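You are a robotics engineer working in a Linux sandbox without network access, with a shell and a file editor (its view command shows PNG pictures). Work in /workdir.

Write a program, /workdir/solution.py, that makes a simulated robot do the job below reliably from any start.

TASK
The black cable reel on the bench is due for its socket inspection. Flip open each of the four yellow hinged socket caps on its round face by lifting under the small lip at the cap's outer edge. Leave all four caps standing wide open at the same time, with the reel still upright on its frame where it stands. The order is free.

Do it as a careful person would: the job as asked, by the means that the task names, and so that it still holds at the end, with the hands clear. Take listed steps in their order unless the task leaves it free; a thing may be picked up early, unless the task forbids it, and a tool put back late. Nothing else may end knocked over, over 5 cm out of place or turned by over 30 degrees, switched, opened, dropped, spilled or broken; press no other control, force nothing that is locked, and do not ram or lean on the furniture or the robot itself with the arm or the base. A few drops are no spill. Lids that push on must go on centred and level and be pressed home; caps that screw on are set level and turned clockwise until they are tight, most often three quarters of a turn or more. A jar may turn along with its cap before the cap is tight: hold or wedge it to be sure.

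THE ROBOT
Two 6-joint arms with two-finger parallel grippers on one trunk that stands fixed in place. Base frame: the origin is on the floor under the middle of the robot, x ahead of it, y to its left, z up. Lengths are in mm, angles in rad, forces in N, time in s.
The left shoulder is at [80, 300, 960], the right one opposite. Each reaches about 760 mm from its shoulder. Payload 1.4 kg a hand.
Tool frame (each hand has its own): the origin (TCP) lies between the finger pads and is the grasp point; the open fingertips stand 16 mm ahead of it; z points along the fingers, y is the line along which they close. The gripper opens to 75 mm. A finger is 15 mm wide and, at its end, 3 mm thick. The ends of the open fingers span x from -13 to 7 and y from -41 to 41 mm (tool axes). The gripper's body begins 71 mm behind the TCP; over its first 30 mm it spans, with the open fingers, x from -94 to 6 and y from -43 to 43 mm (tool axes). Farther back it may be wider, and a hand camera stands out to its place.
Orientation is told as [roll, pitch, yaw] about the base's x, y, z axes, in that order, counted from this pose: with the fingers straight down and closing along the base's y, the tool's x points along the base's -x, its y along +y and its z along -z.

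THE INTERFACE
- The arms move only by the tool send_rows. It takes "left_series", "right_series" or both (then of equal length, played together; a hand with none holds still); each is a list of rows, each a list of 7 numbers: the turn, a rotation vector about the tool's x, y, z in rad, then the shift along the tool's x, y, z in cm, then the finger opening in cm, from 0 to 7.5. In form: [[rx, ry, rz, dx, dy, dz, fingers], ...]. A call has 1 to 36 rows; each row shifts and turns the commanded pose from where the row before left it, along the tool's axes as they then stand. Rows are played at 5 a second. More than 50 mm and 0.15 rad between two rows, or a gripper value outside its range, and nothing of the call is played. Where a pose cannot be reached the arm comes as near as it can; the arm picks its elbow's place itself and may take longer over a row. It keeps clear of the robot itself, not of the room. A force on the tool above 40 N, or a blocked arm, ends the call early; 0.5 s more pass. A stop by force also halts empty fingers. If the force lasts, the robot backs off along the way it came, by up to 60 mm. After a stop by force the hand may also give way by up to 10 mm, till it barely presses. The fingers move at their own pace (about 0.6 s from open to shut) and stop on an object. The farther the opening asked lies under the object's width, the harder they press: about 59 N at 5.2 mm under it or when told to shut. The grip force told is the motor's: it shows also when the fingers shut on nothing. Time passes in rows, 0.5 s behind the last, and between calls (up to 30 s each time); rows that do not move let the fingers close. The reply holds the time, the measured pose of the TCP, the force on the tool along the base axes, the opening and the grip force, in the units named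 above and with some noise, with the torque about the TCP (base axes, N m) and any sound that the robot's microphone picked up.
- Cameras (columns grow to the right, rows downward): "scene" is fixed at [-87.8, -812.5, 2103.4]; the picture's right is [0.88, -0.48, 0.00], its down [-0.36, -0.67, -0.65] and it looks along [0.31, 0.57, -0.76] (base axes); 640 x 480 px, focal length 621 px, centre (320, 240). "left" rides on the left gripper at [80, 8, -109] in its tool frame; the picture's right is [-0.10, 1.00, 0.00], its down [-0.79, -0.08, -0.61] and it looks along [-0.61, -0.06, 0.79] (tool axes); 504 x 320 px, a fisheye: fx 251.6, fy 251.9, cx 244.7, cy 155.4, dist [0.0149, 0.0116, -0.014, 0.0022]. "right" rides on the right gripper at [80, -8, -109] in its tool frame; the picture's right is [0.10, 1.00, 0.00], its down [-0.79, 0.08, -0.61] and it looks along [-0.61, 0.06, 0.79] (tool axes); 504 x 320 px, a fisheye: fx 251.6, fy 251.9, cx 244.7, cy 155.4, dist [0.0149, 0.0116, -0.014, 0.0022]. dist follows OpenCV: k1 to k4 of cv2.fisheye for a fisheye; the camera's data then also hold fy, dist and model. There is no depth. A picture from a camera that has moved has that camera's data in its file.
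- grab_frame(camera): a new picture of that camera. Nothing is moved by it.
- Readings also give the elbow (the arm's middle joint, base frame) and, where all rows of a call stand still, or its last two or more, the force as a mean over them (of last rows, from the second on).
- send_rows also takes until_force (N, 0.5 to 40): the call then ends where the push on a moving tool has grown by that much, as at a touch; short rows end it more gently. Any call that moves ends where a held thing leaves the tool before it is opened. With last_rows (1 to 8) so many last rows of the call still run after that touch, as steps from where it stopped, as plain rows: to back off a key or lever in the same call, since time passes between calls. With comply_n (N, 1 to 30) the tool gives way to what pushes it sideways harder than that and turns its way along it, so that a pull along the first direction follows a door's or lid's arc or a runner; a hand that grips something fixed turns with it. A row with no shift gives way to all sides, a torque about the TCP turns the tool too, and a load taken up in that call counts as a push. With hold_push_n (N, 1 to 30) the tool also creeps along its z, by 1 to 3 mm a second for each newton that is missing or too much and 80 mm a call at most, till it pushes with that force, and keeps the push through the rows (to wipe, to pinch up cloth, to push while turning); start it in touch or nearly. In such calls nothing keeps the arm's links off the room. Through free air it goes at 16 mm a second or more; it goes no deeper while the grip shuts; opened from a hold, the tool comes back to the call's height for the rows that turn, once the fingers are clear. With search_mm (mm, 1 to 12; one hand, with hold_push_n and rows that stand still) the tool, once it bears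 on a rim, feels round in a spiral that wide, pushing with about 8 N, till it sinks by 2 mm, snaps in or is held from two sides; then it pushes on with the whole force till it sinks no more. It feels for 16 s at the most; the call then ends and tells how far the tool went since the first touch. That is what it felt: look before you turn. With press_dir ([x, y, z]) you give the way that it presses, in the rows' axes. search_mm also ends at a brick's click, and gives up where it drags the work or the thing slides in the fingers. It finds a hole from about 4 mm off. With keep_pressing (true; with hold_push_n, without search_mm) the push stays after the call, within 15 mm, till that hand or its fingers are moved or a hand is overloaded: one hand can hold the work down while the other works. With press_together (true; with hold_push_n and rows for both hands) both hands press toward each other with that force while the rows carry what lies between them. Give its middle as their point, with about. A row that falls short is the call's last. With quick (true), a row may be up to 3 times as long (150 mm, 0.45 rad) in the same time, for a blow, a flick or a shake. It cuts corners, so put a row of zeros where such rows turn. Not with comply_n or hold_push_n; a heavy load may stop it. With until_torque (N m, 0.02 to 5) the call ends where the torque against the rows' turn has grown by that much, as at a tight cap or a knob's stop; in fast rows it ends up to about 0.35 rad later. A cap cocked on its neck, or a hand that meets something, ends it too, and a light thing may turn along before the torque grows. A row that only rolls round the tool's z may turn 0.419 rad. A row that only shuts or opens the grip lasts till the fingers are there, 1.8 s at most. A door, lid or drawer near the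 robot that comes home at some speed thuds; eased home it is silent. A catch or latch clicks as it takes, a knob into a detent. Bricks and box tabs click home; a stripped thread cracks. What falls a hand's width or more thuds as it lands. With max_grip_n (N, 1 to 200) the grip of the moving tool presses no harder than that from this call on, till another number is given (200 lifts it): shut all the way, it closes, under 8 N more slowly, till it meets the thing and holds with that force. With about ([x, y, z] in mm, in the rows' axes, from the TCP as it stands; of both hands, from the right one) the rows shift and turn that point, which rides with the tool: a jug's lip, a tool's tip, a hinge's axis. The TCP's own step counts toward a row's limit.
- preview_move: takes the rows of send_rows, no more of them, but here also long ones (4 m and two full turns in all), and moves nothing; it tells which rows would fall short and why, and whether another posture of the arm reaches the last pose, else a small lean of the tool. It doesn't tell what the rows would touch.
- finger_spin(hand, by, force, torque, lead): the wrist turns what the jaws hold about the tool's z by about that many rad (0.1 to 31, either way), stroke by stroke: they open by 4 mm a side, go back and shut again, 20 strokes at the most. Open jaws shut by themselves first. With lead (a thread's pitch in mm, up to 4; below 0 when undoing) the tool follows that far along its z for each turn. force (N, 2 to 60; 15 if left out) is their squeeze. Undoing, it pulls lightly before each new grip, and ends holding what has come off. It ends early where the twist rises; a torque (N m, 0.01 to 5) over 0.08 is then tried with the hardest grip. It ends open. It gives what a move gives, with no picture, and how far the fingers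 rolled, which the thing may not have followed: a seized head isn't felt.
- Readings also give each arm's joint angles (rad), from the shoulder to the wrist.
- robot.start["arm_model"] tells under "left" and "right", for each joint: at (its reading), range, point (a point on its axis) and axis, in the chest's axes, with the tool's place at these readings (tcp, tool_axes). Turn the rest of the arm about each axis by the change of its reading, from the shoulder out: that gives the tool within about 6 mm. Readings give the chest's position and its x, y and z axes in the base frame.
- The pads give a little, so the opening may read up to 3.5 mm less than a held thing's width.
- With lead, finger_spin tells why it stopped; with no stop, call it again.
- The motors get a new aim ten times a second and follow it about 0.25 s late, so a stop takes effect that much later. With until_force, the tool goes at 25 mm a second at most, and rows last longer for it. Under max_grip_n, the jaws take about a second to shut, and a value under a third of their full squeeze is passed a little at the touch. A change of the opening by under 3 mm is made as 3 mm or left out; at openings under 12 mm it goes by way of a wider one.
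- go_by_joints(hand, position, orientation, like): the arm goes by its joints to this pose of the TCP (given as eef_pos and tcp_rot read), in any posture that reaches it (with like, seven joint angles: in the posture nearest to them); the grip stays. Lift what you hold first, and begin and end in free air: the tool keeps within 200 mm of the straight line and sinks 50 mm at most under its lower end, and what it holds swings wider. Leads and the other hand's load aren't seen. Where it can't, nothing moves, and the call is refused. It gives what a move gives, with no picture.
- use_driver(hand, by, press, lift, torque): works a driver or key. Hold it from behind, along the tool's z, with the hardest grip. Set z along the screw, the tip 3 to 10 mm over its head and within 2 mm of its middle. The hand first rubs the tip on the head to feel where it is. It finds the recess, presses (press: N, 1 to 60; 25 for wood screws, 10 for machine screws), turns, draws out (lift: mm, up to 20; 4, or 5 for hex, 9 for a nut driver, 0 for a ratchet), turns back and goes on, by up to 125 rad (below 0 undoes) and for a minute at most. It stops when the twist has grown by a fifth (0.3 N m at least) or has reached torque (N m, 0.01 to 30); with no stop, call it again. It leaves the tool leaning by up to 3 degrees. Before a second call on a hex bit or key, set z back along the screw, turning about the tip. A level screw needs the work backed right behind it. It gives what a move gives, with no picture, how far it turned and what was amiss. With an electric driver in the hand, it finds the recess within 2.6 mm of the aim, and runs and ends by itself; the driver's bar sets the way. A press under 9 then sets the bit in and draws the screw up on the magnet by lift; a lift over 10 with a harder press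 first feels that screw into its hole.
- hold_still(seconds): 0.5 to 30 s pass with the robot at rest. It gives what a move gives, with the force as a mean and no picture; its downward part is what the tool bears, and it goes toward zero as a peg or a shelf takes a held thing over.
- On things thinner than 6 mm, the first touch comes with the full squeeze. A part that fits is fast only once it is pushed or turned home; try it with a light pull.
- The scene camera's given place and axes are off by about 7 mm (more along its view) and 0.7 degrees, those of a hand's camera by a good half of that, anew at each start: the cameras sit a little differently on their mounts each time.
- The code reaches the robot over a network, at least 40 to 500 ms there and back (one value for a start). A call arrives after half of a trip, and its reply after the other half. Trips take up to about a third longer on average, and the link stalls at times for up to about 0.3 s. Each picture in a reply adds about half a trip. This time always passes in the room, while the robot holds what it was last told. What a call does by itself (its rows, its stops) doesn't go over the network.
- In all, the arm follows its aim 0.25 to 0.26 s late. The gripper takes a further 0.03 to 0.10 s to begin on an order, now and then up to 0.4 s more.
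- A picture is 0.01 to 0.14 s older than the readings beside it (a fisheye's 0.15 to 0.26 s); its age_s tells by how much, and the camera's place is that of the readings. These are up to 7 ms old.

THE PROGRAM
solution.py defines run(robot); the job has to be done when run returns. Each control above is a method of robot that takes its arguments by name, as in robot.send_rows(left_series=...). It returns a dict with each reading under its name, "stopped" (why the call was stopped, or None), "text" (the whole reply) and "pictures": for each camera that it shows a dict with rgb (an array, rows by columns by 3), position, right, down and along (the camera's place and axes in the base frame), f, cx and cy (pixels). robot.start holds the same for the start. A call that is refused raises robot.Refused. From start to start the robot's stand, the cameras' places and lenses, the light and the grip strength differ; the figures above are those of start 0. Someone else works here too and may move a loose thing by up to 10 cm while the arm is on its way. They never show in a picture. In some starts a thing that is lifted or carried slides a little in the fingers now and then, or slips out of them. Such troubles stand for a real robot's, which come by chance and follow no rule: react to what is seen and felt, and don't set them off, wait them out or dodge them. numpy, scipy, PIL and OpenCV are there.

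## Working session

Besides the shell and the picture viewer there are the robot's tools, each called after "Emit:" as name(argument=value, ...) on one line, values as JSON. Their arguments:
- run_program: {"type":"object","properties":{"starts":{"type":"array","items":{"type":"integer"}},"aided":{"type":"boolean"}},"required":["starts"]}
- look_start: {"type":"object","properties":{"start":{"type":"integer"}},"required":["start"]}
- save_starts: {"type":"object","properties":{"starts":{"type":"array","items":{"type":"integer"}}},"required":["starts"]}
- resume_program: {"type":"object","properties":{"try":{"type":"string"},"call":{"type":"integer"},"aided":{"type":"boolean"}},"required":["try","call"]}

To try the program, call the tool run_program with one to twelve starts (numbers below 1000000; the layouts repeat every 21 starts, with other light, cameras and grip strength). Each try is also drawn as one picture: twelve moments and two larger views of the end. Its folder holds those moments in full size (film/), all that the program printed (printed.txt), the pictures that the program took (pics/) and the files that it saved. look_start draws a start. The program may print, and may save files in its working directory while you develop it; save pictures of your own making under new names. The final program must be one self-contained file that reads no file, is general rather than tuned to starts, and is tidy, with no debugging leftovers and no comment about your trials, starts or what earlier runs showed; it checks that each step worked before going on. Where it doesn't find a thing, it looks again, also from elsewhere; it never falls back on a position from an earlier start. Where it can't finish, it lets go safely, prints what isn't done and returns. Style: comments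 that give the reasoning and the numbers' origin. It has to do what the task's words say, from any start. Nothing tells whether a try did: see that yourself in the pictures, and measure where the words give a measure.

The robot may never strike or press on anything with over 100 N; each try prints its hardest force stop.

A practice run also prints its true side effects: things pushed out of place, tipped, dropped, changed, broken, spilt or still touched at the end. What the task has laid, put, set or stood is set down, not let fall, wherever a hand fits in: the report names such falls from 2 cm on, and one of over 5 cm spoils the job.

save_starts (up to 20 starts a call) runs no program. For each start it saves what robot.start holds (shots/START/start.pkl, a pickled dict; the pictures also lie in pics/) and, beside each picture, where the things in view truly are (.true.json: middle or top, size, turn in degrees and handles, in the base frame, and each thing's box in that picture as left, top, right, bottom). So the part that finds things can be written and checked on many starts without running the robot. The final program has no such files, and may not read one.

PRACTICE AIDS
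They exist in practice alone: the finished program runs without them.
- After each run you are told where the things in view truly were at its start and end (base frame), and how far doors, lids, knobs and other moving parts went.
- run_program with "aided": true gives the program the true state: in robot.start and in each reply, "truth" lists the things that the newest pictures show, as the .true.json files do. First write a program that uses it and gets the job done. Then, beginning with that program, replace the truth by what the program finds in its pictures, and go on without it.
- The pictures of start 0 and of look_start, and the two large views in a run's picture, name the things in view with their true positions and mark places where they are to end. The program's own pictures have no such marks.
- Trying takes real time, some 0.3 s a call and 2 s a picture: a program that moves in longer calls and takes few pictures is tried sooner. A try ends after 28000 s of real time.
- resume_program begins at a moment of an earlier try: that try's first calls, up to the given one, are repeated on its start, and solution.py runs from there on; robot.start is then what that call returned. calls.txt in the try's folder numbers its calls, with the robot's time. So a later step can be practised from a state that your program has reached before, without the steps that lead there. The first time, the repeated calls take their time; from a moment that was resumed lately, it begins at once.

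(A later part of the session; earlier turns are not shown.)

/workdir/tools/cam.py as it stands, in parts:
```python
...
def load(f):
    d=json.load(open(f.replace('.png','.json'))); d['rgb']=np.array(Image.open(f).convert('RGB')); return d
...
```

```bash
cd /workdir && sed -n 420,1100p tools/core.py
```

```text
        and at 0.2 the arm can still stretch by 35 mm.
        """
        least = np.inf
        for goal in goals:
            joints = self.inverse(goal, joints)
            if joints is None:
                return -1.0
            bend = norm(self.forward(joints)[1], -2) - 0.05
            least = min(least, bend, *(joints - self.low), *(self.high - joints))
        return least


class Hand:
    """One arm with its gripper and camera."""

    def __init__(self, robot, side):
        self.robot, self.side, self.chain = robot, side, Chain(robot.start, side)
        self.outward = 1 if side == "left" else -1
        self.read(robot.start)
        self.aim, self.opening = self.pose, FULL_OPENING     # what the hand is told; pose is read
        picture = robot.start["pictures"][side]
        camera = pose(axes(picture["along"], picture["right"]), picture["position"])
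        self.mount = inv(self.pose) @ camera

    def read(self, reply):
        rotation = Rotation.from_euler("xyz", reply[self.side + "_tcp_rot"]).as_matrix()
        self.pose = pose(rotation @ TOOL_DOWN, reply[self.side + "_eef_pos"])
        self.width = reply[self.side + "_width"]
        self.joints = np.array(reply[self.side + "_joint angles"])[self.chain.used]

    def check(self, reply):
        """Take in a move's reply. After a stop the arm is held where it has got to."""
        self.read(reply)
        if reply["stopped"]:
            self.aim = self.pose
            raise Trouble(f"the {self.side} arm was stopped: {reply['stopped']}")

    def jump(self, goal):
        """Go by the joints. Unlike rows, this makes known exactly what the hand is told."""
        orientation = Rotation.from_matrix(goal[:3, :3] @ TOOL_DOWN).as_euler("xyz")
        reply = self.robot.go_by_joints(hand=self.side, position=goal[:3, 3].tolist(),
                                        orientation=orientation.tolist())
        self.aim = goal
        self.check(reply)

    def send(self, aims):
        """Lead the commanded pose through these, within the limits of 50 mm and 36 rows."""
        rows = []
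        for aim in aims:
            for next_aim in between(self.aim, aim, 45):
                row = inv(self.aim) @ next_aim
                spin = Rotation.from_matrix(row[:3, :3]).as_rotvec()
                rows.append(np.r_[spin, row[:3, 3] / 10, self.opening / 10].tolist())
                self.aim = next_aim
        for first in range(0, len(rows), 36):
            self.check(self.robot.send_rows(**{self.side + "_series": rows[first:first + 36]}))

    def move(self, *goals, step=35):
        """Go straight through the goals, step mm a row, aiming each joint ahead by its lag."""
        path = [self.pose]
        for goal in goals:
            path += between(path[-1], goal, step)
        postures = [self.joints]
        for place in path:
            postures.append(self.chain.inverse(place, postures[-1]))
            if postures[-1] is None:
                raise Trouble(f"the way is out of the {self.side} arm's reach")
        ways = np.clip(np.diff(postures[1:], axis=0) / 0.001, -1, 1)
        self.send([self.chain.forward(joints)[0] for joints in postures[2:] + JOINT_LAG * ways])

    def picture(self):
        return self.robot.grab_frame(camera=self.side)["pictures"][self.side]

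    def look(self):
        return Sight(self.picture(), self.pose, self.mount, self.width)

    def resting(self, inward=0.0, down=0.6):
        """The pose at rest: ahead of the shoulder, 160 mm above it, and clear of the bench.

        The fingers point ahead, and inward and down by these slopes. The camera hangs below
        them and looks 37 degrees higher than they point, so about level by default.
        """
        rotation = axes((1, -self.outward * inward, -down), (0, 0, -1))
        return pose(rotation, (340, self.outward * 280, 1120))

    def prepare(self):
        """Come to the resting pose, and find out where the camera sits."""
        # A hand may hang below the bench's edge: it first rises straight, drawing back a little.
        raised = self.aim.copy()
        raised[:3, 3] += (-15, 0, max(0, 1030 - raised[2, 3]))
        self.send(between(self.aim, raised, 25))
        self.jump(self.resting())
        # The dark fingers need a light background. They stay put in the picture while the room
        # does not, so the lightest of several views leaves them alone dark.
        lightest, fits = 0, []
        for inward, down in ((0, 0.2), (0.3, 0.1), (0.5, 0.4), (0.2, 0.8)):
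            self.move(self.resting(inward, down))
            picture = self.picture()
            lightest = np.maximum(lightest, cv2.cvtColor(picture["rgb"], cv2.COLOR_RGB2GRAY))
            fits.append(fit_mount(picture, lightest, self.width, self.mount))
            if fits[-1][1] > 0.88:       # all but the points at the rounded corners
                break
        self.mount, share = max(fits, key=lambda fit: fit[1])
        if share < 0.6:
            raise Trouble(f"the {self.side} camera does not show its fingertips clearly")


# ---------------------------------------------------------------------------- hooking a cap

# Places of the fingertip are (out, up) in the cap's frame.
STAND_OFF = (65, 85)     # 26 mm higher than an open cap
LIP_END = LIP[:, 0].max() - HINGE        # its radius about the hinge

# Ways to hold the hand: (tilt, lean, opening). Tilt turns the fingers from the face's normal so
# that they point under the lip; more than 40 degrees would take the wrist among the things beside
# the reel. At 50 mm the idle finger passes over an open cap opposite from 25 degrees on, and over
# open neighbours at 40. Lean swings the hand sideways, away from its camera. Low over the bench,
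# only little tilt, much lean and the full opening leave room for the hand.
HOLDS = [*product((40, 30, 25), (0, 15, -15), (50,)), (20, 35, 75), (20, 40, 75), (15, 40, 75)]


def round_hinge(angle, radius, under=0.0):
    """The place at this radius along a cap at this angle, and so far under it or on the hub."""
    cos, sin = np.cos(np.radians(angle)), np.sin(np.radians(angle))
    return np.array([HINGE + radius * cos + under * sin, max(HUB, radius * sin - under * cos)])


def sweep(start, end):
    """The places that swing a cap from one angle to the other, 5 degrees apart.

    They begin 15 mm inside the lip's end. The arm yields by about 0.4 N a mm, so the lip is
    pressed with 6 N until the tip is under it: enough for the pad to carry it through the cap's
    snap, and half of what would slide the reel. Later they lie farther out, clear of other caps.
    """
    return [round_hinge(angle, np.interp(angle, (45, 75), (LIP_END - 15, LIP_END - 11)))
            for angle in np.arange(end, start, -5)[::-1]]


class Hook:
    """The outer finger of a hand held to one cap, and the places that its tip goes through."""

    def __init__(self, cap, angle, hold, camera_side):
        tilt, lean, self.opening = hold
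        self.cap, self.angle = cap, angle
        slope = np.tan(np.radians(tilt))
        self.rotation = axes((-slope, 0, -1), (0, camera_side, 0)) @ turn([0, np.radians(lean), 0])
        # The finger's end is an edge from x = -10 to 5. The more it leans, the nearer to its
        # lower corner is the part that gets under the lip.
        self.tip = np.array([-2.5 - 0.13 * lean,
                             np.sign(self.rotation[0, 1]) * self.opening / 2, 17.5])
        # The way in leads along the finger from the height of the lip's top to just beyond its
        # end and well below it. It goes no farther out, where the reel has its crank.
        self.entry = round_hinge(angle, LIP_END + 2, 7)
        self.near = self.entry + (12 * slope, 12)
        self.above = self.near + (0, 16)

    def tool_at(self, face, place):
        """The tool's pose with the tip at this place, in line with the middle of the lip."""
        position = (place[0], 0, place[1]) - self.rotation @ self.tip
        return face @ cap_frame(self.cap) @ pose(self.rotation, position)

    def tip_of(self, face, tool):
        """Where the tip is, as (out, across, up), with the tool at this pose."""
        return apply(inv(face @ cap_frame(self.cap)) @ tool, self.tip)

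    def key_poses(self, face):
        places = (STAND_OFF, self.above, self.entry, round_hinge(WIDE_OPEN, LIP_END))
        return [self.tool_at(face, place) for place in places]


# ---------------------------------------------------------------------------- the job

TRIES = 5                # for each cap
# The readings are off by up to 6 degrees, and differently in each posture. So much room is kept
# in the joints and under the hand, and so far the face may seem to shift without being moved.
JOINT_ROOM, BENCH_ROOM, SHIFT = 0.15, 15, 40


class Job:
    """What is known of the reel, and the steps of the work on it."""

    def __init__(self, robot):
        self.hands = [Hand(robot, "left"), Hand(robot, "right")]
        self.hand = None         # the one that is away from its resting pose
        # Until it is seen, the face is only taken to be turned to the robot, its caps shut.
        self.face, self.angles = pose(axes((-1, 0, 0), (0, 0, 1))), np.zeros(4)
        self.opened = np.zeros(4, bool)      # as of the last inspection
        self.tried = Counter()               # how often each hold was used on each cap

    def use(self, hand):
        """Make this hand (or none) the working one; the other goes back to rest."""
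        if self.hand:
            self.hand.opening = FULL_OPENING
            if self.hand is not hand:
                self.hand.move(self.hand.resting())
        self.hand = hand

    def search(self):
        """Look for the face from where the hand is. Tells whether it was found."""
        fit = self.hand.look().search(self.face[:3, :3], self.angles, range(4))
        if fit:
            self.face, self.angles = fit.face, fit.angles
        return fit is not None

    def find(self):
        """Look round from the resting poses, with either hand, until the face is seen."""
        for slopes, hand in product(((0.4, 0.6), (0, 0.8), (0.8, 0.9), (0.3, 0.3)), self.hands):
            self.use(hand)
            hand.move(hand.resting(*slopes))
            if self.search():
                return
        raise Trouble("the reel's face is not to be seen")

    def front_view(self):
        """A hand, best the working one, and a pose that puts its camera on the face's axis.

        From there no cap hides another. The camera is 150 mm from the fingertips, so from
        230 mm on they are clear of open caps. The slopes keep the face between or below them.
        """
        normal, options = self.face[:3, 2], []
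        for hand, distance, inward, down in product(self.hands, (260, 230), (0, 0.4), (0.4, 0.7)):
            ahead = -normal + inward * hand.outward * np.cross((0, 0, 1), normal) - (0, 0, down)
            rotation = axes(ahead, (0, 0, -1))
            camera = self.face[:3, 3] + distance * normal
            view = pose(rotation, camera - rotation @ hand.mount[:3, 3])
            room = hand.chain.room([view], hand.joints)
            options.append(((min(room, JOINT_ROOM), hand is self.hand), hand, view))
        return max(options, key=lambda option: option[0])[1:]

    def inspect(self):
        """Measure the face and all four caps from the front, finding the reel anew if need be."""
        for _ in range(4):
            expected = self.face[:3, 3]
            hand, view = self.front_view()
            self.use(hand)
            hand.move(view)
            if not self.search():
                self.find()
            elif norm(self.face[:3, 3] - expected) < SHIFT:
                self.opened = self.angles == WIDE_OPEN
                return
        raise Trouble("the caps are not to be made out from the front")

    def plan(self, cap):
        """The hand and the hook for a cap: the most tilt that the arm and the bench allow."""
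        bench = self.face[2, 3] - AXLE_HEIGHT
        options = []
        for hold, camera_side in product(HOLDS, (1, -1)):
            hook = Hook(cap, self.angles[cap], hold, camera_side)
            poses = hook.key_poses(self.face)
            clearance = min(apply(tool, BULK)[:, 2].min() for tool in poses) - bench
            for hand in self.hands:
                # No wrist goes far across the robot's middle, where the other arm rests.
                if clearance < BENCH_ROOM / 2 or hand.outward * apply(poses[0], WRIST)[1] < -50:
                    continue
                room = hand.chain.room(poses, hand.joints)
                if room > 0:
                    # 10 degrees of tilt weigh like a seventh of the room needed. A hold that
                    # has been tried on this cap gives way to one that is nearly as good.
                    score = (min(room / JOINT_ROOM, clearance / BENCH_ROOM, 1) + hold[0] / 70
                             - abs(hold[1]) / 500 - self.tried[cap, hold] / 10)
                    options.append(((score, hand is self.hand, room), hand, hook, hold))
        if not options:
            raise Trouble("it is out of reach")
        _, hand, hook, hold = max(options, key=lambda option: option[0])
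        self.tried[cap, hold] += 1
        return hand, hook

    def lead(self, hook, places, step, cap_moves=False):
        """Lead the tip through the places and look. Gives how far it is off the last of them."""
        self.hand.move(*(hook.tool_at(self.face, place) for place in places), step=step)
        sight, caps = self.hand.look(), [hook.cap] if cap_moves else []
        fit = sight.fit(self.face, sight.scan(self.face, self.angles, caps), caps)
        if not fit.good():
            fit = sight.search(self.face[:3, :3], self.angles, caps)
        if fit is None or norm(fit.face[:3, 3] - self.face[:3, 3]) > SHIFT:
            raise Trouble("the face is not seen where it was")
        self.face, self.angles = fit.face, fit.angles
        return np.abs(hook.tip_of(self.face, self.hand.pose) - (places[-1][0], 0, places[-1][1]))

    def reach(self, hook, place, step, tolerance):
        """Steer the tip to a place in free air."""
        if not any(self.lead(hook, [place], step).max() < tolerance for _ in range(4)):
            raise Trouble("the fingertip does not come to its place")

    def enter(self, hook):
        """Bring the tip to the lip's end, in steps that get shorter and finer."""
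        self.reach(hook, STAND_OFF, 35, 12)
        self.reach(hook, hook.above, 20, 6)
        for _ in range(3):
            self.reach(hook, hook.near, 8, 3.5)
            # The 15 mm wide finger has to overlap the 16 mm wide lip well, and be lower than
            # its underside, which is 5 mm over the hub.
            if np.all(self.lead(hook, [hook.entry], 5) < (6, 4, 4)):
                return
        raise Trouble("the fingertip does not get down beside the lip")

    def slide_under(self, hook):
        """Slide the tip in till it is at the lip; the pad may stick on the hub on its way."""
        for depth in (10, 15, 20):
            self.lead(hook, [round_hinge(hook.angle, LIP_END - depth, 2)], 4, cap_moves=True)
            out, _, up = hook.tip_of(self.face, self.hand.pose)
            if np.hypot(out - HINGE, up) < LIP_END + 1:
                return
        raise Trouble("the fingertip does not get under the lip")

    def lift(self, hook):
        """Swing the cap up to its stop, checking on the way that it follows."""
        done = hook.angle
        for angle in (hook.angle + 30, hook.angle + 60):
            if angle < WIDE_OPEN - 15:
                self.lead(hook, sweep(done, angle), 5, cap_moves=True)
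                # The soft arm lets the cap trail by up to 15 degrees; 5 more for measuring.
                if self.angles[hook.cap] < angle - 20:
                    raise Trouble("the cap does not follow the finger")
                done = angle
        # The tip is behind the cap's plate, and aimed 3 degrees past the stop it presses with 4 N.
        places = sweep(done, WIDE_OPEN + 3)
        self.hand.move(*(hook.tool_at(self.face, place) for place in places), step=5)
        self.angles[hook.cap] = WIDE_OPEN    # a first guess for the inspection that follows

    def withdraw(self, hook):
        """Take the tip out from under the cap, at whatever angle that is, then off the face."""
        out, _, up = hook.tip_of(self.face, self.hand.pose)
        if up < STAND_OFF[1] - 12:
            clear = (min(out + 25, 86), max(up + 6, 12))     # 86 is 7 mm beyond a shut lip
            self.hand.move(hook.tool_at(self.face, clear), hook.tool_at(self.face, STAND_OFF),
                           step=12)

    def open_cap(self, cap):
        hand, hook = self.plan(cap)
        self.use(hand)
        hand.opening = hook.opening
        try:
            self.enter(hook)
            self.slide_under(hook)
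            self.lift(hook)
        finally:
            self.withdraw(hook)

    def names(self):
        """The caps by name, in the order of work.

        The lowest needs the most room and goes first, then the one opposite: the hand can be
        tilted little at these two, and its idle finger would not pass between open side caps.
        """
        lowest = min(range(4), key=lambda cap: (self.face @ cap_frame(cap))[2, 0])
        return {name: (lowest + quarters) % 4
                for name, quarters in (("bottom", 0), ("top", 2), ("left", 3), ("right", 1))}

    def work(self):
        """Open one cap after the other until an inspection shows all four wide open."""
        for hand in self.hands:
            hand.prepare()
        self.find()
        tries = np.zeros(4, int)
        while True:
            self.inspect()
            waiting = [(name, cap) for name, cap in self.names().items()
                       if not self.opened[cap] and tries[cap] < TRIES]
            if not waiting:
                return
            name, cap = waiting[0]
            tries[cap] += 1
            try:
                self.open_cap(cap)
            except Trouble as trouble:
                print(f"The {name} cap, try {tries[cap]}: {trouble}.")


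def run(robot):
    job = Job(robot)
    for step in (job.work, lambda: job.use(None)):
        try:
            step()
        except (Trouble, robot.Refused) as trouble:
            print(f"Cannot go on: {trouble}.")
    undone = [name for name, cap in job.names().items() if not job.opened[cap]]
    print(f"Caps not seen wide open: {', '.join(undone)}." if undone
          else "All four caps stand wide open.")
```

```bash
cd /workdir && for f in shim.py ed.py lg.sh bench.py t5.py ov.py plan_test.py mont.py; do echo "=== $f"; cat tools/$f; done; ls runs 2>/dev/null | head -50
```

```text
=== shim.py


# ======================================================= development logging only
import time as _time
np.set_printoptions(precision=1,suppress=True,linewidth=250)
_LOG=open('log.txt','w'); _S={'truth':'','n':0,'clock':0,'force':None}
def _log(*a): print(f"{_S['clock']:6.1f}",*a,file=_LOG,flush=True)
def _truth(reply):
    d={t['name']:t for t in reply.get('truth',[])}
    if not d: return ''
    return 'TRUE '+str([d.get(f'cable reel {k} socket flap',{}).get('now') for k in ('first','fourth','third','second')]+[d.get('cable reel drum',{}).get('now')]+[d.get('cable reel',{}).get('centre')])
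def _picture(self):
    g=self.robot.grab_frame(camera=self.side); _S['truth']=_truth(g); _S['n']+=1
    return g['pictures'][self.side]
Hand.picture=_picture
_read=Hand.read
def _read2(self,reply):
    _read(self,reply); _S['clock']=reply.get('clock',0); _S['force']=np.array(reply[self.side+'_wrist_force'])
    for l in reply.get('text','').split('\n'):
        if any(w in l for w in ('sound','short','click','thud','stopped','near as')): _log('   TEXT',l[:200])
Hand.read=_read2
_fm=fit_mount
def fit_mount(picture,grey,opening,mount):
    m,q=_fm(picture,grey,opening,mount); _log('mount',(inv(mount)@m)[:3,3],f'{q:.2f}'); return m,q
_fit=Sight.fit
def _fit2(self,*a):
    f=_fit(self,*a); _S['q']=f'{f.mismatch:.3f}/{f.outlined:.2f}'; _S.setdefault('qs',[]).append(_S['q']); return f
Sight.fit=_fit2
_search=Sight.search
def _search2(self,r,a,c):
    _S['qs']=[]; t=_time.process_time(); f=_search(self,r,a,c)
    _log(f"SEARCH pic{_S['n']}",None if f is None else (f.face[:3,3],f.face[:3,0].round(2).tolist(),f.angles,f'{f.mismatch:.3f}/{f.outlined:.2f}'),*_S['qs'][2::3],_S['truth'],f'{_time.process_time()-t:.1f}s'); return f
Sight.search=_search2
_plan=Job.plan
def _plan2(self,cap):
    h,k=_plan(self,cap); P=k.key_poses(self.face)
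    _log(f'=== cap {cap} at {k.angle:.0f}',h.side,f'tilt {np.degrees(np.arctan((k.near-k.entry)[0]/12)):.0f} lean {(-2.5-k.tip[0])/.13:.0f} cam {P[0][2,0]:.2f} room {h.chain.room(P,h.joints):.2f} clear {min(apply(p,BULK)[:,2].min() for p in P)-self.face[2,3]+152:.0f}'); return h,k
Job.plan=_plan2
_lead=Job.lead
def _lead2(self,hook,places,*a,**k):
    old=self.face
    try: return _lead(self,hook,places,*a,**k)
    finally:
        C=(self.face@cap_frame(hook.cap))[:3,:3]
        _log(f"pic{_S['n']} goal",np.array(places[-1],float),'tip',hook.tip_of(self.face,self.hand.pose),'read',hook.tip_of(old,self.hand.pose),'rot',np.degrees(turn_between(old,self.face)),'F',C.T@_S['force'],f"q {_S['q']}",self.angles,_S['truth'])
Job.lead=_lead2
_wd=Job.withdraw
def _wd2(self,hook):
    C=(self.face@cap_frame(hook.cap))[:3,:3]
    _log('withdraw from',hook.tip_of(self.face,self.hand.pose),'F',C.T@_S['force']); _wd(self,hook)
Job.withdraw=_wd2
=== ed.py
s=open('tools/core.py').read()
def rep(a,b):
    global s
    assert s.count(a)==1,(s.count(a),a)
    s=s.replace(a,b)
def span(a,b,new):
    global s
    i=s.index(a); j=s.index(b,i); s=s[:i]+new+s[j:]
def save(): open('tools/core.py','w').write(s)
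=== lg.sh
#!/bin/bash
# compact log view: lg.sh dir [from] [to]
sed -e 's/array(//g; s/\])/]/g; s/  */ /g; s/\[ /[/g; s/ \]/]/g; s/, /,/g; s/-0\.0,/0,/g; s/\[0\.0,/[0,/g; s/,0\.0,/,0,/g; s/\.0,/,/g; s/,1058.0\]\]/]/; s/TRUE /T/' $1/log.txt | sed -n "${2:-1},${3:-999}p" | cut -c1-215
=== bench.py
import sys,re,glob,ast,pickle,os; sys.path.insert(0,'tools')
from core import *
import core
from cam import load
from dbg import mount0
np.set_printoptions(precision=1,suppress=True,linewidth=200)
def items(d):
    fs=[f for f in sorted(glob.glob(d+'/pics/*.png')) if '/000_' not in f]
    L=open(d+'/log.txt').read().split('\n'); nm=sum('mount' in l for l in L); M={}; light={}
    for f in fs[:nm]:
        p=load(f); side=f.split('_')[-1][:-4]; light[side]=np.maximum(light.get(side,0),cv2.cvtColor(p['rgb'],cv2.COLOR_RGB2GRAY)); M[side]=fit_mount(p,light[side],75,mount0(side))[0]
    w=75; seen=set(); cap=None
    for i,l in enumerate(L):
        if '===' in l: w=75 if 'lean 35' in l or 'lean 40' in l else 50; cap=int(re.search(r'cap (\d)',l)[1])
        m=re.search(r'pic(\d+).*TRUE (\[.*\])',l)
        if not m or m[1] in seen: continue
        seen.add(m[1]); n=int(m[1]); T=ast.literal_eval(m[2]); f=fs[n-1]; side=f.split('_')[-1][:-4]
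        if None in T[:5]: continue
        front='SEARCH' in l and not (i+1<len(L) and f'pic{n} ' in L[i+1])
        p=load(f); tool=pose(axes(p['along'],p['right']),p['position'])@inv(mount0(side))
        yield dict(run=d,n=n,p=p,tool=tool,mount=M[side],w=75 if front else w,a=np.array(T[:4],float),drum=T[4],front=front,side=side,cap=cap,centre=T[5])
def sight(it): return Sight(it['p'],it['tool'],it['mount'],it['w'])
def rot0(it): return axes([-1,0,0],[0,-.264,.965])@turn([0,0,np.radians(it['drum'])])
def blob(S):
    _,lab=cv2.connectedComponents(grow(S.yellow,7).astype(np.uint8)); return S.yellow&(lab==np.bincount(lab.ravel(),S.yellow.ravel()).argmax())
=== t5.py
from bench import *
out=[]
for d in sys.argv[1:]:
    for it in items(d):
        if not it['front'] and it['n']%2: continue
        S=sight(it); f=S.fit(S.cover(blob(S),rot0(it),it['a']),it['a']); f=S.fit(f.face,it['a']); it['face']=f.face; it['q']=(f.mismatch,f.outlined); out.append(it)
        if it['front']: print(d[-10:],it['n'],it['side'][0],it['a'],f.face[:3,3],np.degrees(turn_between(pose(rot0(it)),f.face)),f'{f.mismatch:.3f}/{f.outlined:.2f}')
q=np.array([i['q'] for i in out if not i['front']]); print(len(q),np.percentile(q[:,0],[50,90,99,100])*100,np.percentile(q[:,1],[50,10,1,0])*100)
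pickle.dump(out,open('/tmp/items.pkl','wb'))
=== ov.py
# overlay: ov.py run n1 n2 ...   (fits from the true angles, draws caps, finger and rings)
import sys,re,glob,ast; sys.path.insert(0,'tools')
from core import *
import core
from cam import load
from dbg import mount0,draw,grid
d=sys.argv[1]
fs=[f for f in sorted(glob.glob(d+'/pics/*.png')) if '/000_' not in f]
M={}
for f in fs[:2]:
    p=load(f); side=f.split('_')[-1][:-4]; M[side]=fit_mount(p,cv2.cvtColor(p['rgb'],cv2.COLOR_RGB2GRAY),75,mount0(side))[0]
info={}; w=75
for l in open(d+'/log.txt'):
    if '===' in l: w=75 if 'lean 35' in l or 'lean 40' in l else 50
    m=re.search(r'pic(\d+).*TRUE (\[.*\]\])',l)
    if m: info[int(m[1])]=(ast.literal_eval(m[2]),75 if 'SEARCH' in l else w)
ims=[]
for n in map(int,sys.argv[2:]):
    T,w=info[n]; f=fs[n-1]; p=load(f); side=f.split('_')[-1][:-4]
    tool=pose(axes(p['along'],p['right']),p['position'])@inv(mount0(side))
    S=Sight(p,tool,M[side],w); a=np.array(T[:4],float); R=axes([-1,0,0],[0,-.264,.965])@turn([0,0,np.radians(T[4])])
    _,lab=cv2.connectedComponents(grow(S.yellow,7).astype(np.uint8)); big=np.bincount(lab.ravel(),S.yellow.ravel()).argmax()
    fit=S.fit(S.cover(S.yellow&(lab==big),R,a),a); fit=S.fit(fit.face,a); tc=inv(S.camera)@fit.face
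    print(n,a,fit.face[:3,3].round(1),round(fit.mismatch,3),round(fit.outlined,2))
    q=dict(p); rgb=p['rgb'].copy(); caps=paint(p,cap_solids(a),tc)&S.free
    rgb[caps&S.plain]=(255,0,0); rgb[S.yellow&~caps]=(0,0,255); q['rgb']=rgb
    im=draw(q,tc,cap_solids(a),sc=4)
    for r in (85,90):
        for t in np.linspace(0,6.28,90): x,y=(to_pixels(p,apply(tc,(r*np.cos(t),r*np.sin(t),-3.5)))+.5)*4; cv2.circle(im,(int(x),int(y)),1,(0,255,0),-1)
    c=(to_pixels(p,apply(tc,(0,0,20)))*4).astype(int); x0=int(np.clip(c[0]-380,0,2016-700)); y0=int(np.clip(c[1]-300,0,1280-600))
    ims.append(im[y0:y0+600,x0:x0+700])
grid(ims,2)
=== plan_test.py
import sys,pickle,time; sys.path.insert(0,'tools')
from core import *
np.set_printoptions(precision=2,suppress=True,linewidth=200)
class R: start=pickle.load(open('shots/0/start.pkl','rb'))
job=Job(R)
print(job.hands[0].chain.low,job.hands[0].chain.high)
for h in job.hands:
    h.joints=h.chain.inverse(h.resting(),h.joints); h.pose=h.resting(); print(h.joints)
    print([round(h.chain.room([h.resting(*s)],h.joints),2) for s in ((0, 0.2), (0.3, 0.1), (0.5, 0.4), (0.2, 0.8),(0.4, 0.6), (0, 0.8), (0.8, 0.9), (0.3, 0.3))])
for x,y in [(561,80),(611,80),(661,80),(461,80),(511,80),(761,80),(561,180),(561,-20),(661,180),(661,-20),(490,150),(490,10)]:
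    job.face=pose(axes([-1,0,0],[0,-.264,.965]),(x,y,1052.3)); out=[]; job.tried.clear()
    for h in job.hands:
        job.hand=h; h,v=job.front_view(); out.append(f'{h.side[0]} {h.chain.room(between(h.resting(),v,35),h.joints):.2f} d{x-(v@h.mount)[0,3]:.0f}')
    job.hand=job.hands[0]; t=time.time()
    for name,cap in job.names().items():
        try:
            prev=job.hand; h,k=job.plan(cap); job.hand=h; P=k.key_poses(job.face); v=job.front_view()[1] if h is prev else h.resting(); j=h.chain.inverse(v,h.joints)
            tilt=np.degrees(np.arctan((k.near-k.entry)[0]/12)); lean=(-2.5-k.tip[0])/.13
            out.append(f'| {name[0]}:{h.side[0]} {tilt:.0f},{lean:.0f} cam{"dn" if P[0][2,0]<0 else "up"} r{h.chain.room(P,h.joints):.2f} c{min(apply(p,BULK)[:,2].min() for p in P)-900:.0f} tr{h.chain.room(between(v,P[0],35),j) if j is not None else -9:.2f}')
        except Trouble as e: out.append('| '+name+' none')
    print(x,y,*out,f'{time.time()-t:.1f}s')
=== mont.py
import sys,glob
from PIL import Image, ImageDraw
# mont.py out cols scale files...
out,cols,sc=sys.argv[1],int(sys.argv[2]),float(sys.argv[3]); fs=sys.argv[4:]
W,H=int(504*sc),int(320*sc)
im=Image.new('RGB',(W*cols,H*((len(fs)+cols-1)//cols)))
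for i,f in enumerate(fs):
    a=Image.open(f).convert('RGB'); s=min(W/a.width,H/a.height); a=a.resize((int(a.width*s),int(a.height*s)),Image.LANCZOS)
    ImageDraw.Draw(a).text((5,5),f.split('/')[-1],fill=(0,255,0))
    im.paste(a,(W*(i%cols),H*(i//cols)))
im.save(out)
003_start0
004_start0
004_start1
005_start1
005_start16
005_start19
005_start2
005_start3
005_start5
005_start7
005_start9
006_start0
007_start0
008_start0
009_start0
010_start0
010_start1
010_start2
```

```bash
cd /workdir && ls runs/010_start0 && bash tools/lg.sh runs/010_start0 1 120
```

```text
calls.txt
film
film.png
log.txt
pics
printed.txt
solution.py
 3.7 mount [2.3 1.6 8.7] 0.95
 7.8 mount [-2.4 -0.6 0.7] 0.96
 9.9 SEARCH pic3 ([562.4,68.4,1045.2],[0.03,-0.27,0.96],[0.,0.,0.,0.],'0.024/1.00') 0.030/0.99 0.024/1.00 0.392/0.57 T[0.1,0,0,0,0.2,[643,80] 2.1s
 14.4 SEARCH pic4 ([569. ,78.2,1044.3],[0.03,-0.27,0.96],[0.,0.,0.,0.],'0.011/1.00') 0.011/1.00 0.011/1.00 0.011/1.00 T[0.1,0,0,0,0.2,[643,80] 1.3s
 14.4 === cap 2 at 0 left tilt 20 lean 35 cam -0.39 room 0.23 clear 27
 19.7 pic5 goal [65. 85.] tip [68.4 3.3 86.] read [65.5 1.8 85.3] rot [0.5 -1.1 -0.3] F [-3.5 -0.3 1.2] q 0.001/1.00 [0. 0. 0. 0.] T[0.1,0,0,0,0.2,[643,80]
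 21.6 pic6 goal [85.2 24.5] tip [83.4 2.5 25.6] read [83.6 0. 25.3] rot [0.1 -0.7 -0.] F [-2.2 -1.1 6.5] q 0.002/0.99 [0. 0. 0. 0.] T[0.1,0,0,0,0.2,[643,80]
 23.3 pic7 goal [85.2 8.5] tip [83.7 2.3 8.9] read [84. 1.3 8.9] rot [-0. -0.2 0.] F [-1.2 -0.9 4.4] q 0.002/0.99 [0. 0. 0. 0.] T[0.1,0,0,0,0.2,[643,80]
 25.0 pic8 goal [80.8 -3.5] tip [81.2 1.1 -1.] read [81.7 1. -1.3] rot [-0.3 -0.1 0.1] F [-3.4 -0.4 6.5] q 0.002/0.97 [0. 0. 0. 0.] T[0.1,0,0,0,-0.1,[643,80]
 26.9 pic9 goal [68.8 -2.] tip [80.4 0.9 -0.6] read [78.1 3.3 0.1] rot [-0.1 -0.3 -0.5] F [6. 0. -1.3] q 0.003/0.97 [0. 0. 2.5 0.] T[0.1,0,0,0,-0.1,[643,80]
 28.9 pic10 goal [63.8 -2.] tip [78.3 0.9 -1.1] read [78.4 1.5 -0.7] rot [-0.3 0. -0.1] F [5.7 -1. 0.1] q 0.003/0.96 [0. 0. 0.5 0.] T[0.1,0,0,0,-0.3,[643,80]
 31.6 pic11 goal [57.9 21.9] tip [71.1 0.7 23.5] read [71.2 1.8 24.] rot [0. 0.5 0.2] F [3.6 0.9 -4.] q 0.002/0.99 [0. 0. 25.6 0.] T[0.1,0,27.5,0,-0.3,[643,80]
 34.5 pic12 goal [42.9 39.7] tip [45.5 1.5 41.7] read [45.9 1.3 40.9] rot [0.2 0.2 0.1] F [1.3 0.8 -4.5] q 0.003/1.00 [0. 0. 59.7 0.] T[0.1,0,62.9,0,-0.3,[643,80]
 37.2 withdraw from [20.3 0.2 47.4] F [2.9 -0.2 0.3]
 43.0 SEARCH pic13 ([569.2,77.7,1043.9],[-0.04,-0.26,0.96],[0.,0.,95.,0.],'0.021/0.95') 0.021/0.95 0.021/0.95 0.021/0.95 T[0.1,0,95,0,-0.3,[643,80] 1.7s
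 43.0 === cap 0 at 0 left tilt 40 lean 0 cam -0.26 room 0.19 clear 163
 48.8 pic14 goal [65. 85.] tip [59.3 -4.4 86.2] read [62.3 0.3 85.6] rot [-0.6 2.9 0.7] F [-6.6 3. 4.2] q 0.021/0.98 [0. 0. 95. 0.] T[0.1,0,95,0,-0.3,[643,80]
 50.9 pic15 goal [90.9 24.5] tip [86.2 -3.3 23.9] read [88.6 -1.2 24.6] rot [-0.4 1. 0.1] F [-5.4 2.8 5.9] q 0.016/0.85 [0. 0. 95. 0.] T[0.1,0,95,0,-0.3,[643,80]
 52.6 pic16 goal [90.9 8.5] tip [90.8 -0.9 9.2] read [90.8 0.6 8.7] rot [-0.1 0.2 0.3] F [-5.1 2. 4.9] q 0.016/0.80 [0. 0. 95. 0.] T[0.1,0,95,0,-0.3,[643,80]
 54.5 pic17 goal [80.8 -3.5] tip [84.7 0.2 -1.6] read [84.9 0.6 -1.7] rot [-0. -0.1 0.1] F [1.8 0.2 0.2] q 0.012/0.85 [0. 0. 95. 0.] T[0.1,0,95,0,-0.3,[643,80]
 56.4 pic18 goal [68.8 -2.] tip [75.7 -0.4 -0.9] read [75.8 -0.2 -1.9] rot [0.2 0.5 0.4] F [6.4 -2.9 -3.7] q 0.008/0.85 [1.8 0. 95. 0.] T[0.9,0,95,0,-0.2,[643,80]
 59.1 pic19 goal [57.9 21.9] tip [54.3 2.8 17.7] read [55.6 -0.9 21.5] rot [-0.3 -1.3 -1.4] F [6.1 -3.6 -7.5] q 0.013/0.90 [34.1 0. 95. 0.] T[36.2,0,94.9,0,-0.3,[643,80]
 61.7 pic20 goal [42.9 39.7] tip [42.3 -2.1 40.6] read [40.6 -2. 40.3] rot [0. -1. -0.3] F [4. -2.5 -5.9] q 0.029/0.89 [65.9 0. 95. 0.] T[66.5,0,94.8,0,-0.3,[643,80]
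 64.4 withdraw from [17.9 -0.2 47.8] F [2.3 -0.7 -0.]
 70.4 SEARCH pic21 ([568.7,77.6,1044.3],[0.03,-0.26,0.96],[95.,0.,95.,0.],'0.027/0.89') 0.027/0.89 0.027/0.89 0.027/0.89 T[95,0,94.8,0,-0.2,[643,80] 1.8s
 70.4 === cap 1 at 0 left tilt 40 lean 0 cam -0.96 room 0.32 clear 75
 75.1 pic22 goal [65. 85.] tip [64.3 7.8 82.5] read [64.7 3.1 86.3] rot [0.3 0.5 0.4] F [-1.3 1.2 5.2] q 0.012/0.95 [95. 0. 95. 0.] T[95,0,94.8,0,-0.2,[643,80]
 77.2 pic23 goal [90.9 24.5] tip [89.1 0.5 23.8] read [91.3 1.6 25.3] rot [-0.1 -1.9 -0.7] F [-1. 3.2 7.2] q 0.009/0.97 [95. 0. 95. 0.] T[95,0,94.8,0,-0.2,[643,80]
 78.7 pic24 goal [90.9 8.5] tip [89.3 1.2 10.4] read [90.2 1.6 10.5] rot [-0.2 -0.5 -0.2] F [-0.5 0.1 4.6] q 0.012/0.92 [95. 0. 95. 0.] T[95,0,94.8,0,-0.2,[643,80]
 80.5 pic25 goal [80.8 -3.5] tip [82. 4.1 -2.3] read [79.7 2.9 -2.] rot [0. -0.2 -0.3] F [1. -0.9 2.7] q 0.013/0.88 [95. 0. 95. 0.] T[95,0,94.7,0,-0.2,[643,80]
 82.0 pic26 goal [90.9 8.5] tip [88.5 3.6 9.1] read [90.9 4.4 8.9] rot [0. 0. 0.2] F [-0.4 -3.9 -3.7] q 0.011/0.93 [95. 0. 95. 0.] T[95,0,94.7,0,-0.2,[643,80]
 83.3 pic27 goal [90.9 8.5] tip [90.9 -0.4 8.7] read [91. -0.9 9.] rot [-0.1 0.1 0.1] F [-0.9 -0.5 -3.] q 0.014/0.92 [95. 0. 95. 0.] T[95,0,94.7,0,-0.2,[643,80]
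 85.2 pic28 goal [80.8 -3.5] tip [82. 3.2 -1.8] read [79.3 2.9 -2.3] rot [-0.1 -0.2 -0.4] F [0.5 2.8 6.] q 0.013/0.87 [95. 0. 95. 0.] T[95,0,94.7,0,-0.2,[643,80]
 87.2 pic29 goal [68.8 -2.] tip [75.2 2.8 -2.4] read [75.1 3.7 -2.2] rot [-0.1 0.2 0.1] F [1.6 -0.4 7.2] q 0.013/0.90 [95. 0.8 95. 0.] T[95,0.6,94.7,0,-0.7,[643,80]
 90.0 pic30 goal [57.9 21.9] tip [55.8 1.3 18.4] read [58.4 1.9 21.9] rot [-0.2 -1.1 0.9] F [1.1 -0.3 -3.7] q 0.020/0.85 [95. 33.7 95. 0.] T[95,35.6,94.6,0,-0.5,[643,80]
 92.5 pic31 goal [42.9 39.7] tip [41.8 -0.8 39.5] read [43.2 1.5 40.8] rot [-0.8 0.3 0.3] F [0. -0.8 -6.] q 0.020/0.85 [95. 61.7 95. 0.] T[95,59.6,94.5,0,-0.5,[643,80]
 95.2 withdraw from [11.1 2.2 48.] F [1.4 1.9 3.6]
 100.2 SEARCH pic32 ([559.9,79.9,1042.9],[0.06,-0.24,0.97],[95.,95.,95.,0.],'0.038/0.94') 0.038/0.94 0.263/0.48 0.348/0.43 T[95,94.6,94.4,0,-0.4,[643,80] 2.9s
 100.2 === cap 3 at 0 right tilt 40 lean 15 cam -0.97 room 0.35 clear 47
 108.3 pic33 goal [65. 85.] tip [75.1 -12.8 83.1] read [69.2 -3.6 85.] rot [-0.2 0.4 0.4] F [4.4 1.4 5.] q 0.051/0.88 [95. 95. 95. 0.] T[95,94.6,94.4,0,-0.4,[643,80]
 109.8 pic34 goal [65. 85.] tip [67.2 -4.1 85.4] read [66.9 -4.1 84.9] rot [0.6 -0.1 -0.1] F [3. -4.2 0.4] q 0.034/0.90 [95. 95. 95. 0.] T[95,94.6,94.4,0,-0.4,[643,80]
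 111.9 pic35 goal [90.9 24.5] tip [85.4 -2.8 26.5] read [90.5 -1. 23.1] rot [-0.4 -1.1 0.9] F [3.1 0.4 5.7] q 0.029/0.89 [95. 95. 95. 0.] T[95,94.6,94.4,0,-0.4,[643,80]
 113.6 pic36 goal [90.9 8.5] tip [90.8 -0.7 7.7] read [90.6 -0.4 6.9] rot [0.4 -1.1 0.5] F [1.9 -0.5 5.] q 0.078/0.93 [95. 95. 95. 0.] T[95,94.6,94.4,0,-0.4,[643,80]
 115.2 pic37 goal [80.8 -3.5] tip [85.4 -1.3 -0.6] read [82.5 -3.7 -0.2] rot [1.4 -0.3 0.4] F [4.9 2.6 11.9] q 0.059/0.90 [95. 95. 95. 0.] T[95,94.6,94.4,0,0.9,[643,80]
 117.3 pic38 goal [68.8 -2.] tip [85.8 -1.8 0.8] read [83.3 -5.3 -1.3] rot [2.5 -0.3 0.9] F [6.6 3.4 8.3] q 0.045/0.91 [95. 95. 95. 0.6] T[95,94.6,94.4,0,3.2,[644,81]
 119.6 pic39 goal [63.8 -2.] tip [85.4 -1.1 1.7] read [81.6 -5.7 -2.8] rot [2.5 -0.6 0.6] F [7.7 4.1 12.] q 0.039/0.89 [95. 95. 95. 2.] T[95,94.6,94.3,0,5.2,[647,85]
 122.2 pic40 goal [58.8 -2.] tip [85.5 -1.2 2.] read [79.7 -7.7 -3.2] rot [3.4 -0.1 -0.2] F [5.5 2.9 6.4] q 0.040/0.91 [95. 95. 95. 2.1] T[95,94.7,94.2,0,8.7,[653,91]
 122.2 withdraw from [85.5 -1.2 2.] F [5.5 2.9 6.4]
 127.8 SEARCH pic41 ([558. ,97.9,1050.7],[-0.02,-0.4,0.92],[95.,95.,95.,0.],'0.096/0.84') 0.096/0.84 0.347/0.39 0.360/0.45 T[95,94.7,94.2,0,6.6,[653,91] 3.1s
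 127.8 === cap 3 at 0 right tilt 25 lean 15 cam -0.94 room 0.36 clear 18
 133.6 pic42 goal [65. 85.] tip [63.6 -7.2 90.9] read [66.7 0.5 84.] rot [-2. 0.9 0.1] F [-2.6 2.7 -0.5] q 0.039/0.81 [95. 95. 95. 0.] T[95,94.7,94.2,0,6.6,[653,91]
 135.6 pic43 goal [86.4 24.5] tip [87.9 -1.9 26.7] read [87.9 1. 25.] rot [-0.2 2. -2.5] F [0.7 -0.2 2.7] q 0.022/0.90 [95. 95. 95. 0.] T[95,94.7,94.2,0,6.6,[653,91]
 137.3 pic44 goal [86.4 8.5] tip [84.6 1. 8.5] read [86. 1. 8.8] rot [0.4 0.3 -0.5] F [2. 0.7 4.7] q 0.060/0.93 [95. 95. 95. 0.] T[95,94.7,94.2,0,6.6,[653,91]
 139.1 pic45 goal [80.8 -3.5] tip [81.9 -0.3 -1.6] read [82.2 -0.8 -1.3] rot [0.5 0.3 -0.] F [2.5 1.2 4.3] q 0.070/0.88 [95. 95. 95. 0.] T[95,94.7,94.2,0,6.9,[653,91]
 141.0 pic46 goal [68.8 -2.] tip [77.8 -1.6 -2.5] read [74.3 -2.8 -0.2] rot [-0.2 0.4 -0.7] F [6.6 2.1 11.] q 0.088/0.91 [95. 95. 95. -1.6] T[95,94.7,94.1,0,6.8,[653,91]
 144.0 pic47 goal [57.9 21.9] tip [67.5 -4.7 18.5] read [67.7 -4.1 19.1] rot [-0.4 0.6 1.2] F [-0.5 -0.7 -1.9] q 0.062/0.77 [95. 95. 95. 27.1] T[94.9,94.7,90.5,29.1,6.3,[653,91]
 146.8 SEARCH pic48 None 0.185/0.56 0.516/0.38 0.338/0.44 T[94.9,94.8,88.6,63.1,6.1,[653,91] 2.8s
 146.8 pic48 goal [42.9 39.7] tip [44.4 -4.5 39.8] read [44.4 -4.5 39.8] rot [0. 0. 0.] F [1.9 -2.1 0.3] q 0.338/0.44 [95. 95. 95. 27.1] T[94.9,94.8,88.6,63.1,6.1,[653,91]
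 146.8 withdraw from [44.4 -4.5 39.8] F [1.9 -2.1 0.3]
 154.7 SEARCH pic49 None 0.101/0.95 0.364/0.43 0.391/0.43 T[95,94.8,88.5,63.6,5.9,[653,91] 3.1s
 162.7 SEARCH pic50 ([573. ,82.2,1046.1],[0.02,-0.35,0.94],[95. ,95. ,82.3,48.5],'0.010/0.99') 0.010/0.99 0.178/0.51 0.398/0.48 T[95,94.8,88.5,63.6,5.9,[653,91] 2.4s
 167.4 SEARCH pic51 ([570.9,88.5,1045.9],[-0.01,-0.36,0.93],[95. ,95. ,85.9,62.1],'0.080/0.93') 0.080/0.93 0.361/0.45 0.370/0.48 T[95,94.8,88.5,63.6,5.9,[653,91] 3.0s
 167.4 === cap 2 at 86 left tilt 20 lean 40 cam -0.47 room 0.26 clear 51
 174.3 pic52 goal [65. 85.] tip [70.5 -0.2 83.6] read [66.8 0.9 85.] rot [0.1 1.4 3.5] F [-3.4 -1.1 0.5] q 0.019/0.96 [95. 95. 85.9 62.1] T[95,94.8,88.5,63.6,5.9,[653,91]
 175.8 pic53 goal [35.7 88.1] tip [39.5 -2.7 88.3] read [36.5 0.1 89.6] rot [0.9 -0.3 2.5] F [4.5 1.3 0.4] q 0.054/0.92 [95. 95. 85.9 62.1] T[95,94.8,88.5,63.6,5.9,[653,91]
 177.5 pic54 goal [35.7 72.1] tip [39.6 1.9 71.3] read [39.1 2.3 72.4] rot [-0.5 1.2 0.9] F [3.9 -0. 3.6] q 0.072/0.89 [95. 95. 85.9 62.1] T[95,94.8,88.5,63.6,5.9,[653,91]
 178.8 pic55 goal [35.7 72.1] tip [37. 0.4 72.4] read [36.7 0.3 72.6] rot [0. 0.3 0.2] F [3.8 0.6 -0.5] q 0.084/0.89 [95. 95. 85.9 62.1] T[95,94.8,88.5,63.6,5.9,[653,91]
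 180.5 pic56 goal [31.4 60.1] tip [32.1 1.9 63.] read [33.3 0.1 60.7] rot [0.4 -0.6 0.5] F [1.1 1.1 4.] q 0.076/0.86 [95. 95. 85.9 62.1] T[95,94.8,88.5,63.6,5.9,[653,91]
 182.4 pic57 goal [25.5 48.5] tip [25.9 1.4 48.4] read [27. -0. 48.] rot [0.3 -1.8 -0.8] F [0.3 0.7 4.7] q 0.049/0.87 [95. 95. 87.1 62.1] T[95,94.8,88.5,63.6,5.9,[653,91]
 184.2 withdraw from [18.8 3.5 48.6] F [3.9 -0.3 -0.]
 189.9 SEARCH pic58 None 0.127/0.82 0.426/0.51 0.408/0.44 T[95,94.8,91.9,63.6,5.8,[653,91] 3.2s
 195.6 SEARCH pic59 ([568.3,85. ,1045.5],[0.03,-0.35,0.94],[95. ,95. ,84.3,61.4],'0.004/0.96') 0.004/0.96 0.165/0.57 0.399/0.45 T[95,94.8,91.9,63.6,5.8,[653,91] 2.1s
 200.1 SEARCH pic60 None 0.141/0.82 0.422/0.51 0.398/0.51 T[95,94.8,91.9,63.6,5.8,[653,91] 3.4s
 205.8 SEARCH pic61 ([567.7,85.6,1045.7],[0.02,-0.35,0.94],[95. ,95. ,84.4,61.6],'0.007/0.96') 0.007/0.96 0.196/0.42 0.173/0.56 T[95,94.8,91.9,63.6,5.8,[653,91] 2.0s
 210.3 SEARCH pic62 None 0.132/0.82 0.411/0.55 0.424/0.49 T[95,94.8,91.9,63.6,5.8,[653,91] 3.3s
 215.9 SEARCH pic63 ([566.8,85.6,1046.],[0.02,-0.36,0.93],[95. ,95. ,84.8,62.7],'0.008/0.98') 0.008/0.98 0.167/0.58 0.179/0.58 T[95,94.8,91.9,63.6,5.8,[653,91] 2.0s
 220.3 SEARCH pic64 None 0.133/0.81 0.435/0.54 0.407/0.47 T[95,94.8,91.9,63.6,5.8,[653,91] 3.2s
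 225.9 SEARCH pic65 ([565.6,85.1,1045.6],[0.02,-0.35,0.94],[95. ,95. ,85.8,63.7],'0.004/0.98') 0.004/0.98 0.192/0.54 0.162/0.62 T[95,94.8,91.9,63.6,5.8,[653,91] 2.2s
```

```bash
cd /workdir && cat tools/dbg.py tools/cam.py; python -c "
import json;print(json.dumps(json.load(open('shots/0/pics/000_scene.true.json')))[:3000])" 2>/dev/null || ls shots/0 shots/0/pics
```

```text
import sys,glob; sys.path.insert(0,'tools')
from cam import load
from lib import *
from PIL import Image
np.set_printoptions(precision=1,suppress=True,linewidth=200)
def draw(p,to_cam,solids,E=(),sc=3,im=None,col=(255,0,255)):
    if im is None: im=cv2.resize((255*(p['rgb']/255.)**0.8).astype(np.uint8),None,fx=sc,fy=sc,interpolation=cv2.INTER_CUBIC)
    for V in solids:
        V=apply(to_cam,V); h=cv2.convexHull((V[:,:2]/V[:,2:]).astype(np.float32),returnPoints=False)[:,0]
        pts=np.vstack([np.linspace(a,b,6) for a,b in zip(V[h],V[np.roll(h,-1)])])
        cv2.polylines(im,[(((to_pixels(p,pts)+.5)*sc-.5)*16).astype(np.int32)],True,col,1,cv2.LINE_AA,4)
    for e in E: cv2.circle(im,(int((e[0]+.5)*sc),int((e[1]+.5)*sc)),1,(0,255,255),-1)
    return im
def allsolids(a): return [s for k in range(4) for s in cap_solids(k,a[k])]
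def grid(ims,c,out='view/a.png'):
    ims=list(ims)+[np.zeros_like(ims[0])]*(-len(ims)%c)
    Image.fromarray(np.vstack([np.hstack(ims[i:i+c]) for i in range(0,len(ims),c)])).save(out)
def mount0(side):
    s=1 if side=='left' else -1
    A=np.array([[-0.0974*s,0.9952,0],[-0.7876,-0.0771*s,-0.6114],[-0.6085,-0.0596*s,0.7913]]).T
    return pose(Rotation.from_matrix(A).as_matrix(),(80.1,7.9*s,-108.8))
TRUEF=pose(axes([-1,0,0],[0,-.264,.965]),(561,79.7,1052.3))
import numpy as np, cv2, json
from PIL import Image
def load(f):
    d=json.load(open(f.replace('.png','.json'))); d['rgb']=np.array(Image.open(f).convert('RGB')); return d
def axes(p):
    M=np.array([p['right'],p['down'],p['along']],float).T
    u,_,vt=np.linalg.svd(M); return u@vt
def pix(p,X):
    X=np.asarray(X,float)
    if 'dist' in p:
        r=np.hypot(X[...,0],X[...,1])+1e-9; th=np.arctan2(r,X[...,2]); k=p['dist']; t2=th*th
        d=th*(1+t2*(k[0]+t2*(k[1]+t2*(k[2]+t2*k[3]))))
        return np.stack([p['f']*d*X[...,0]/r+p['cx'],p['fy']*d*X[...,1]/r+p['cy']],-1)
    return np.stack([p['f']*X[...,0]/X[...,2]+p['cx'],p['f']*X[...,1]/X[...,2]+p['cy']],-1)
def proj(p,W): return pix(p,(np.asarray(W)-np.array(p['position']))@axes(p))
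def rays(p,uv):
    uv=np.asarray(uv,float)
    if 'dist' in p:
        a=(uv[...,0]-p['cx'])/p['f']; b=(uv[...,1]-p['cy'])/p['fy']; d=np.hypot(a,b)+1e-9; th=d.copy(); k=p['dist']
        for _ in range(8):
            t2=th*th; th=d/(1+t2*(k[0]+t2*(k[1]+t2*(k[2]+t2*k[3]))))
        return np.stack([np.sin(th)*a/d,np.sin(th)*b/d,np.cos(th)],-1)
    v=np.stack([(uv[...,0]-p['cx'])/p['f'],(uv[...,1]-p['cy'])/p['f'],np.ones(uv.shape[:-1])],-1)
    return v/np.linalg.norm(v,axis=-1,keepdims=True)
{"time_s": 0.0, "things": [{"name": "cable reel first socket flap", "centre": [560.0, 68.0, 1096.0], "handles": [[555.0, 60.0, 1123.0]], "moves": "turns", "axis": [0.0, -0.96, -0.26], "pivot": [561.0, 74.0, 1072.0], "now": 0.1, "shut_open": [0.0, 95.0], "box": [376, 155, 393, 181]}, {"name": "cable reel second socket flap", "centre": [560.0, 36.0, 1041.0], "handles": [[555.0, 9.0, 1033.0]], "moves": "turns", "axis": [0.0, 0.26, -0.96], "pivot": [561.0, 60.0, 1047.0], "now": -0.0, "shut_open": [0.0, 95.0], "box": [381, 180, 397, 206]}, {"name": "cable reel third socket flap", "centre": [560.0, 91.0, 1009.0], "handles": [[555.0, 99.0, 982.0]], "moves": "turns", "axis": [0.0, 0.96, 0.26], "pivot": [561.0, 85.0, 1033.0], "now": -0.0, "shut_open": [0.0, 95.0], "box": [369, 176, 384, 200]}, {"name": "cable reel fourth socket flap", "centre": [560.0, 123.0, 1064.0], "handles": [[555.0, 150.0, 1072.0]], "moves": "turns", "axis": [0.0, -0.26, 0.96], "pivot": [561.0, 99.0, 1058.0], "now": 0.0, "shut_open": [0.0, 95.0], "box": [362, 152, 380, 176]}, {"name": "staple gun lever", "centre": [288.0, -629.0, 914.0], "handles": [[263.0, -675.0, 914.0]], "moves": "turns", "axis": [0.0, 0.0, 1.0], "pivot": [310.0, -580.0, 914.0], "now": -0.0, "shut_open": [0.0, 22.0]}, {"name": "staple gun", "centre":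 [359.0, -649.0, 914.0], "size": [193.0, 28.0, 122.0], "yaw": -90.0, "tilt": 90, "foot_top_z": [900.0, 928.0], "box": [439, 451, 510, 480]}, {"name": "moulded foam insert", "centre": [540.0, 535.0, 1006.0], "size": [200.0, 130.0, 205.0], "yaw": -93.0, "tilt": 0, "foot_top_z": [904.0, 1109.0], "box": [263, 69, 318, 117]}, {"name": "black-taped carton", "centre": [545.0, 535.0, 980.0], "size": [275.0, 240.0, 161.0], "yaw": -93.0, "tilt": 0, "foot_top_z": [900.0, 1061.0], "box": [234, 46, 351, 164]}, {"name": "staple gun magazine slider", "centre": [403.0, -753.0, 914.0], "handles": [[400.0, -753.0, 914.0]], "moves": "slides", "axis": [0.0, -1.0, 0.0], "now": 0.0, "shut_open": [0.0, 90.0]}, {"name": "tall carton long front flap", "centre": [344.0, 304.0, 653.0], "handles": [[337.0, 304.0, 722.0]], "moves": "turns", "axis": [0.07, -1.0, 0.0], "pivot": [352.0, 305.0, 572.0], "now": 96.0, "shut_open": [0.0, 190.0], "box": [243, 206, 299, 300]}, {"name": "cable reel drum", "centre": [637.0, 80.0, 1052.0], "handles": [[552.0, 100.0, 951.0]], "moves": "turns", "axis": [1.0, 0.0, 0.0], "pivot": [640.0, 80.0, 1052.0], "now": 0.2, "shut_open": [0.0, 360.0], "box": [360, 114, 460, 222]}, {"name": "black-taped carton long back flap", "centre": [646.0, 530.0, 1079.0], "handles": [[636.0, 530.0, 1087.0]], "moves": "turns", "axis": [0.05, 1.0, 0.0], "pivot": [663.0, 529.0, 1063.0], "now": 42.0, "shut_open": [0.0, 190.0], "box": [297, 37, 350, 95]}, {"name": "cable reel", "centre": [643.0, 80.0, 1058.0], "size": [235.0, 201.0, 322.0], "yaw": -90.0, "tilt": 0, "foot_top_z": [896.0, 1220.0], "box": [355, 101, 457, 246]}]}
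```

```bash
cd /workdir && python tools/ov.py runs/010_start0 58 36 48 32
```

```text
58 [95.  94.8 91.9 63.6] [ 562.4   91.1 1045.7] 0.09 0.75
36 [95.  94.6 94.4 -0. ] [ 560.1   79.4 1055.3] 0.027 0.9
48 [94.9 94.8 88.6 63.1] [ 565.3   93.  1052.3] 0.103 0.8
32 [95.  94.6 94.4 -0. ] [ 558.7   80.2 1042.3] 0.036 0.93
```

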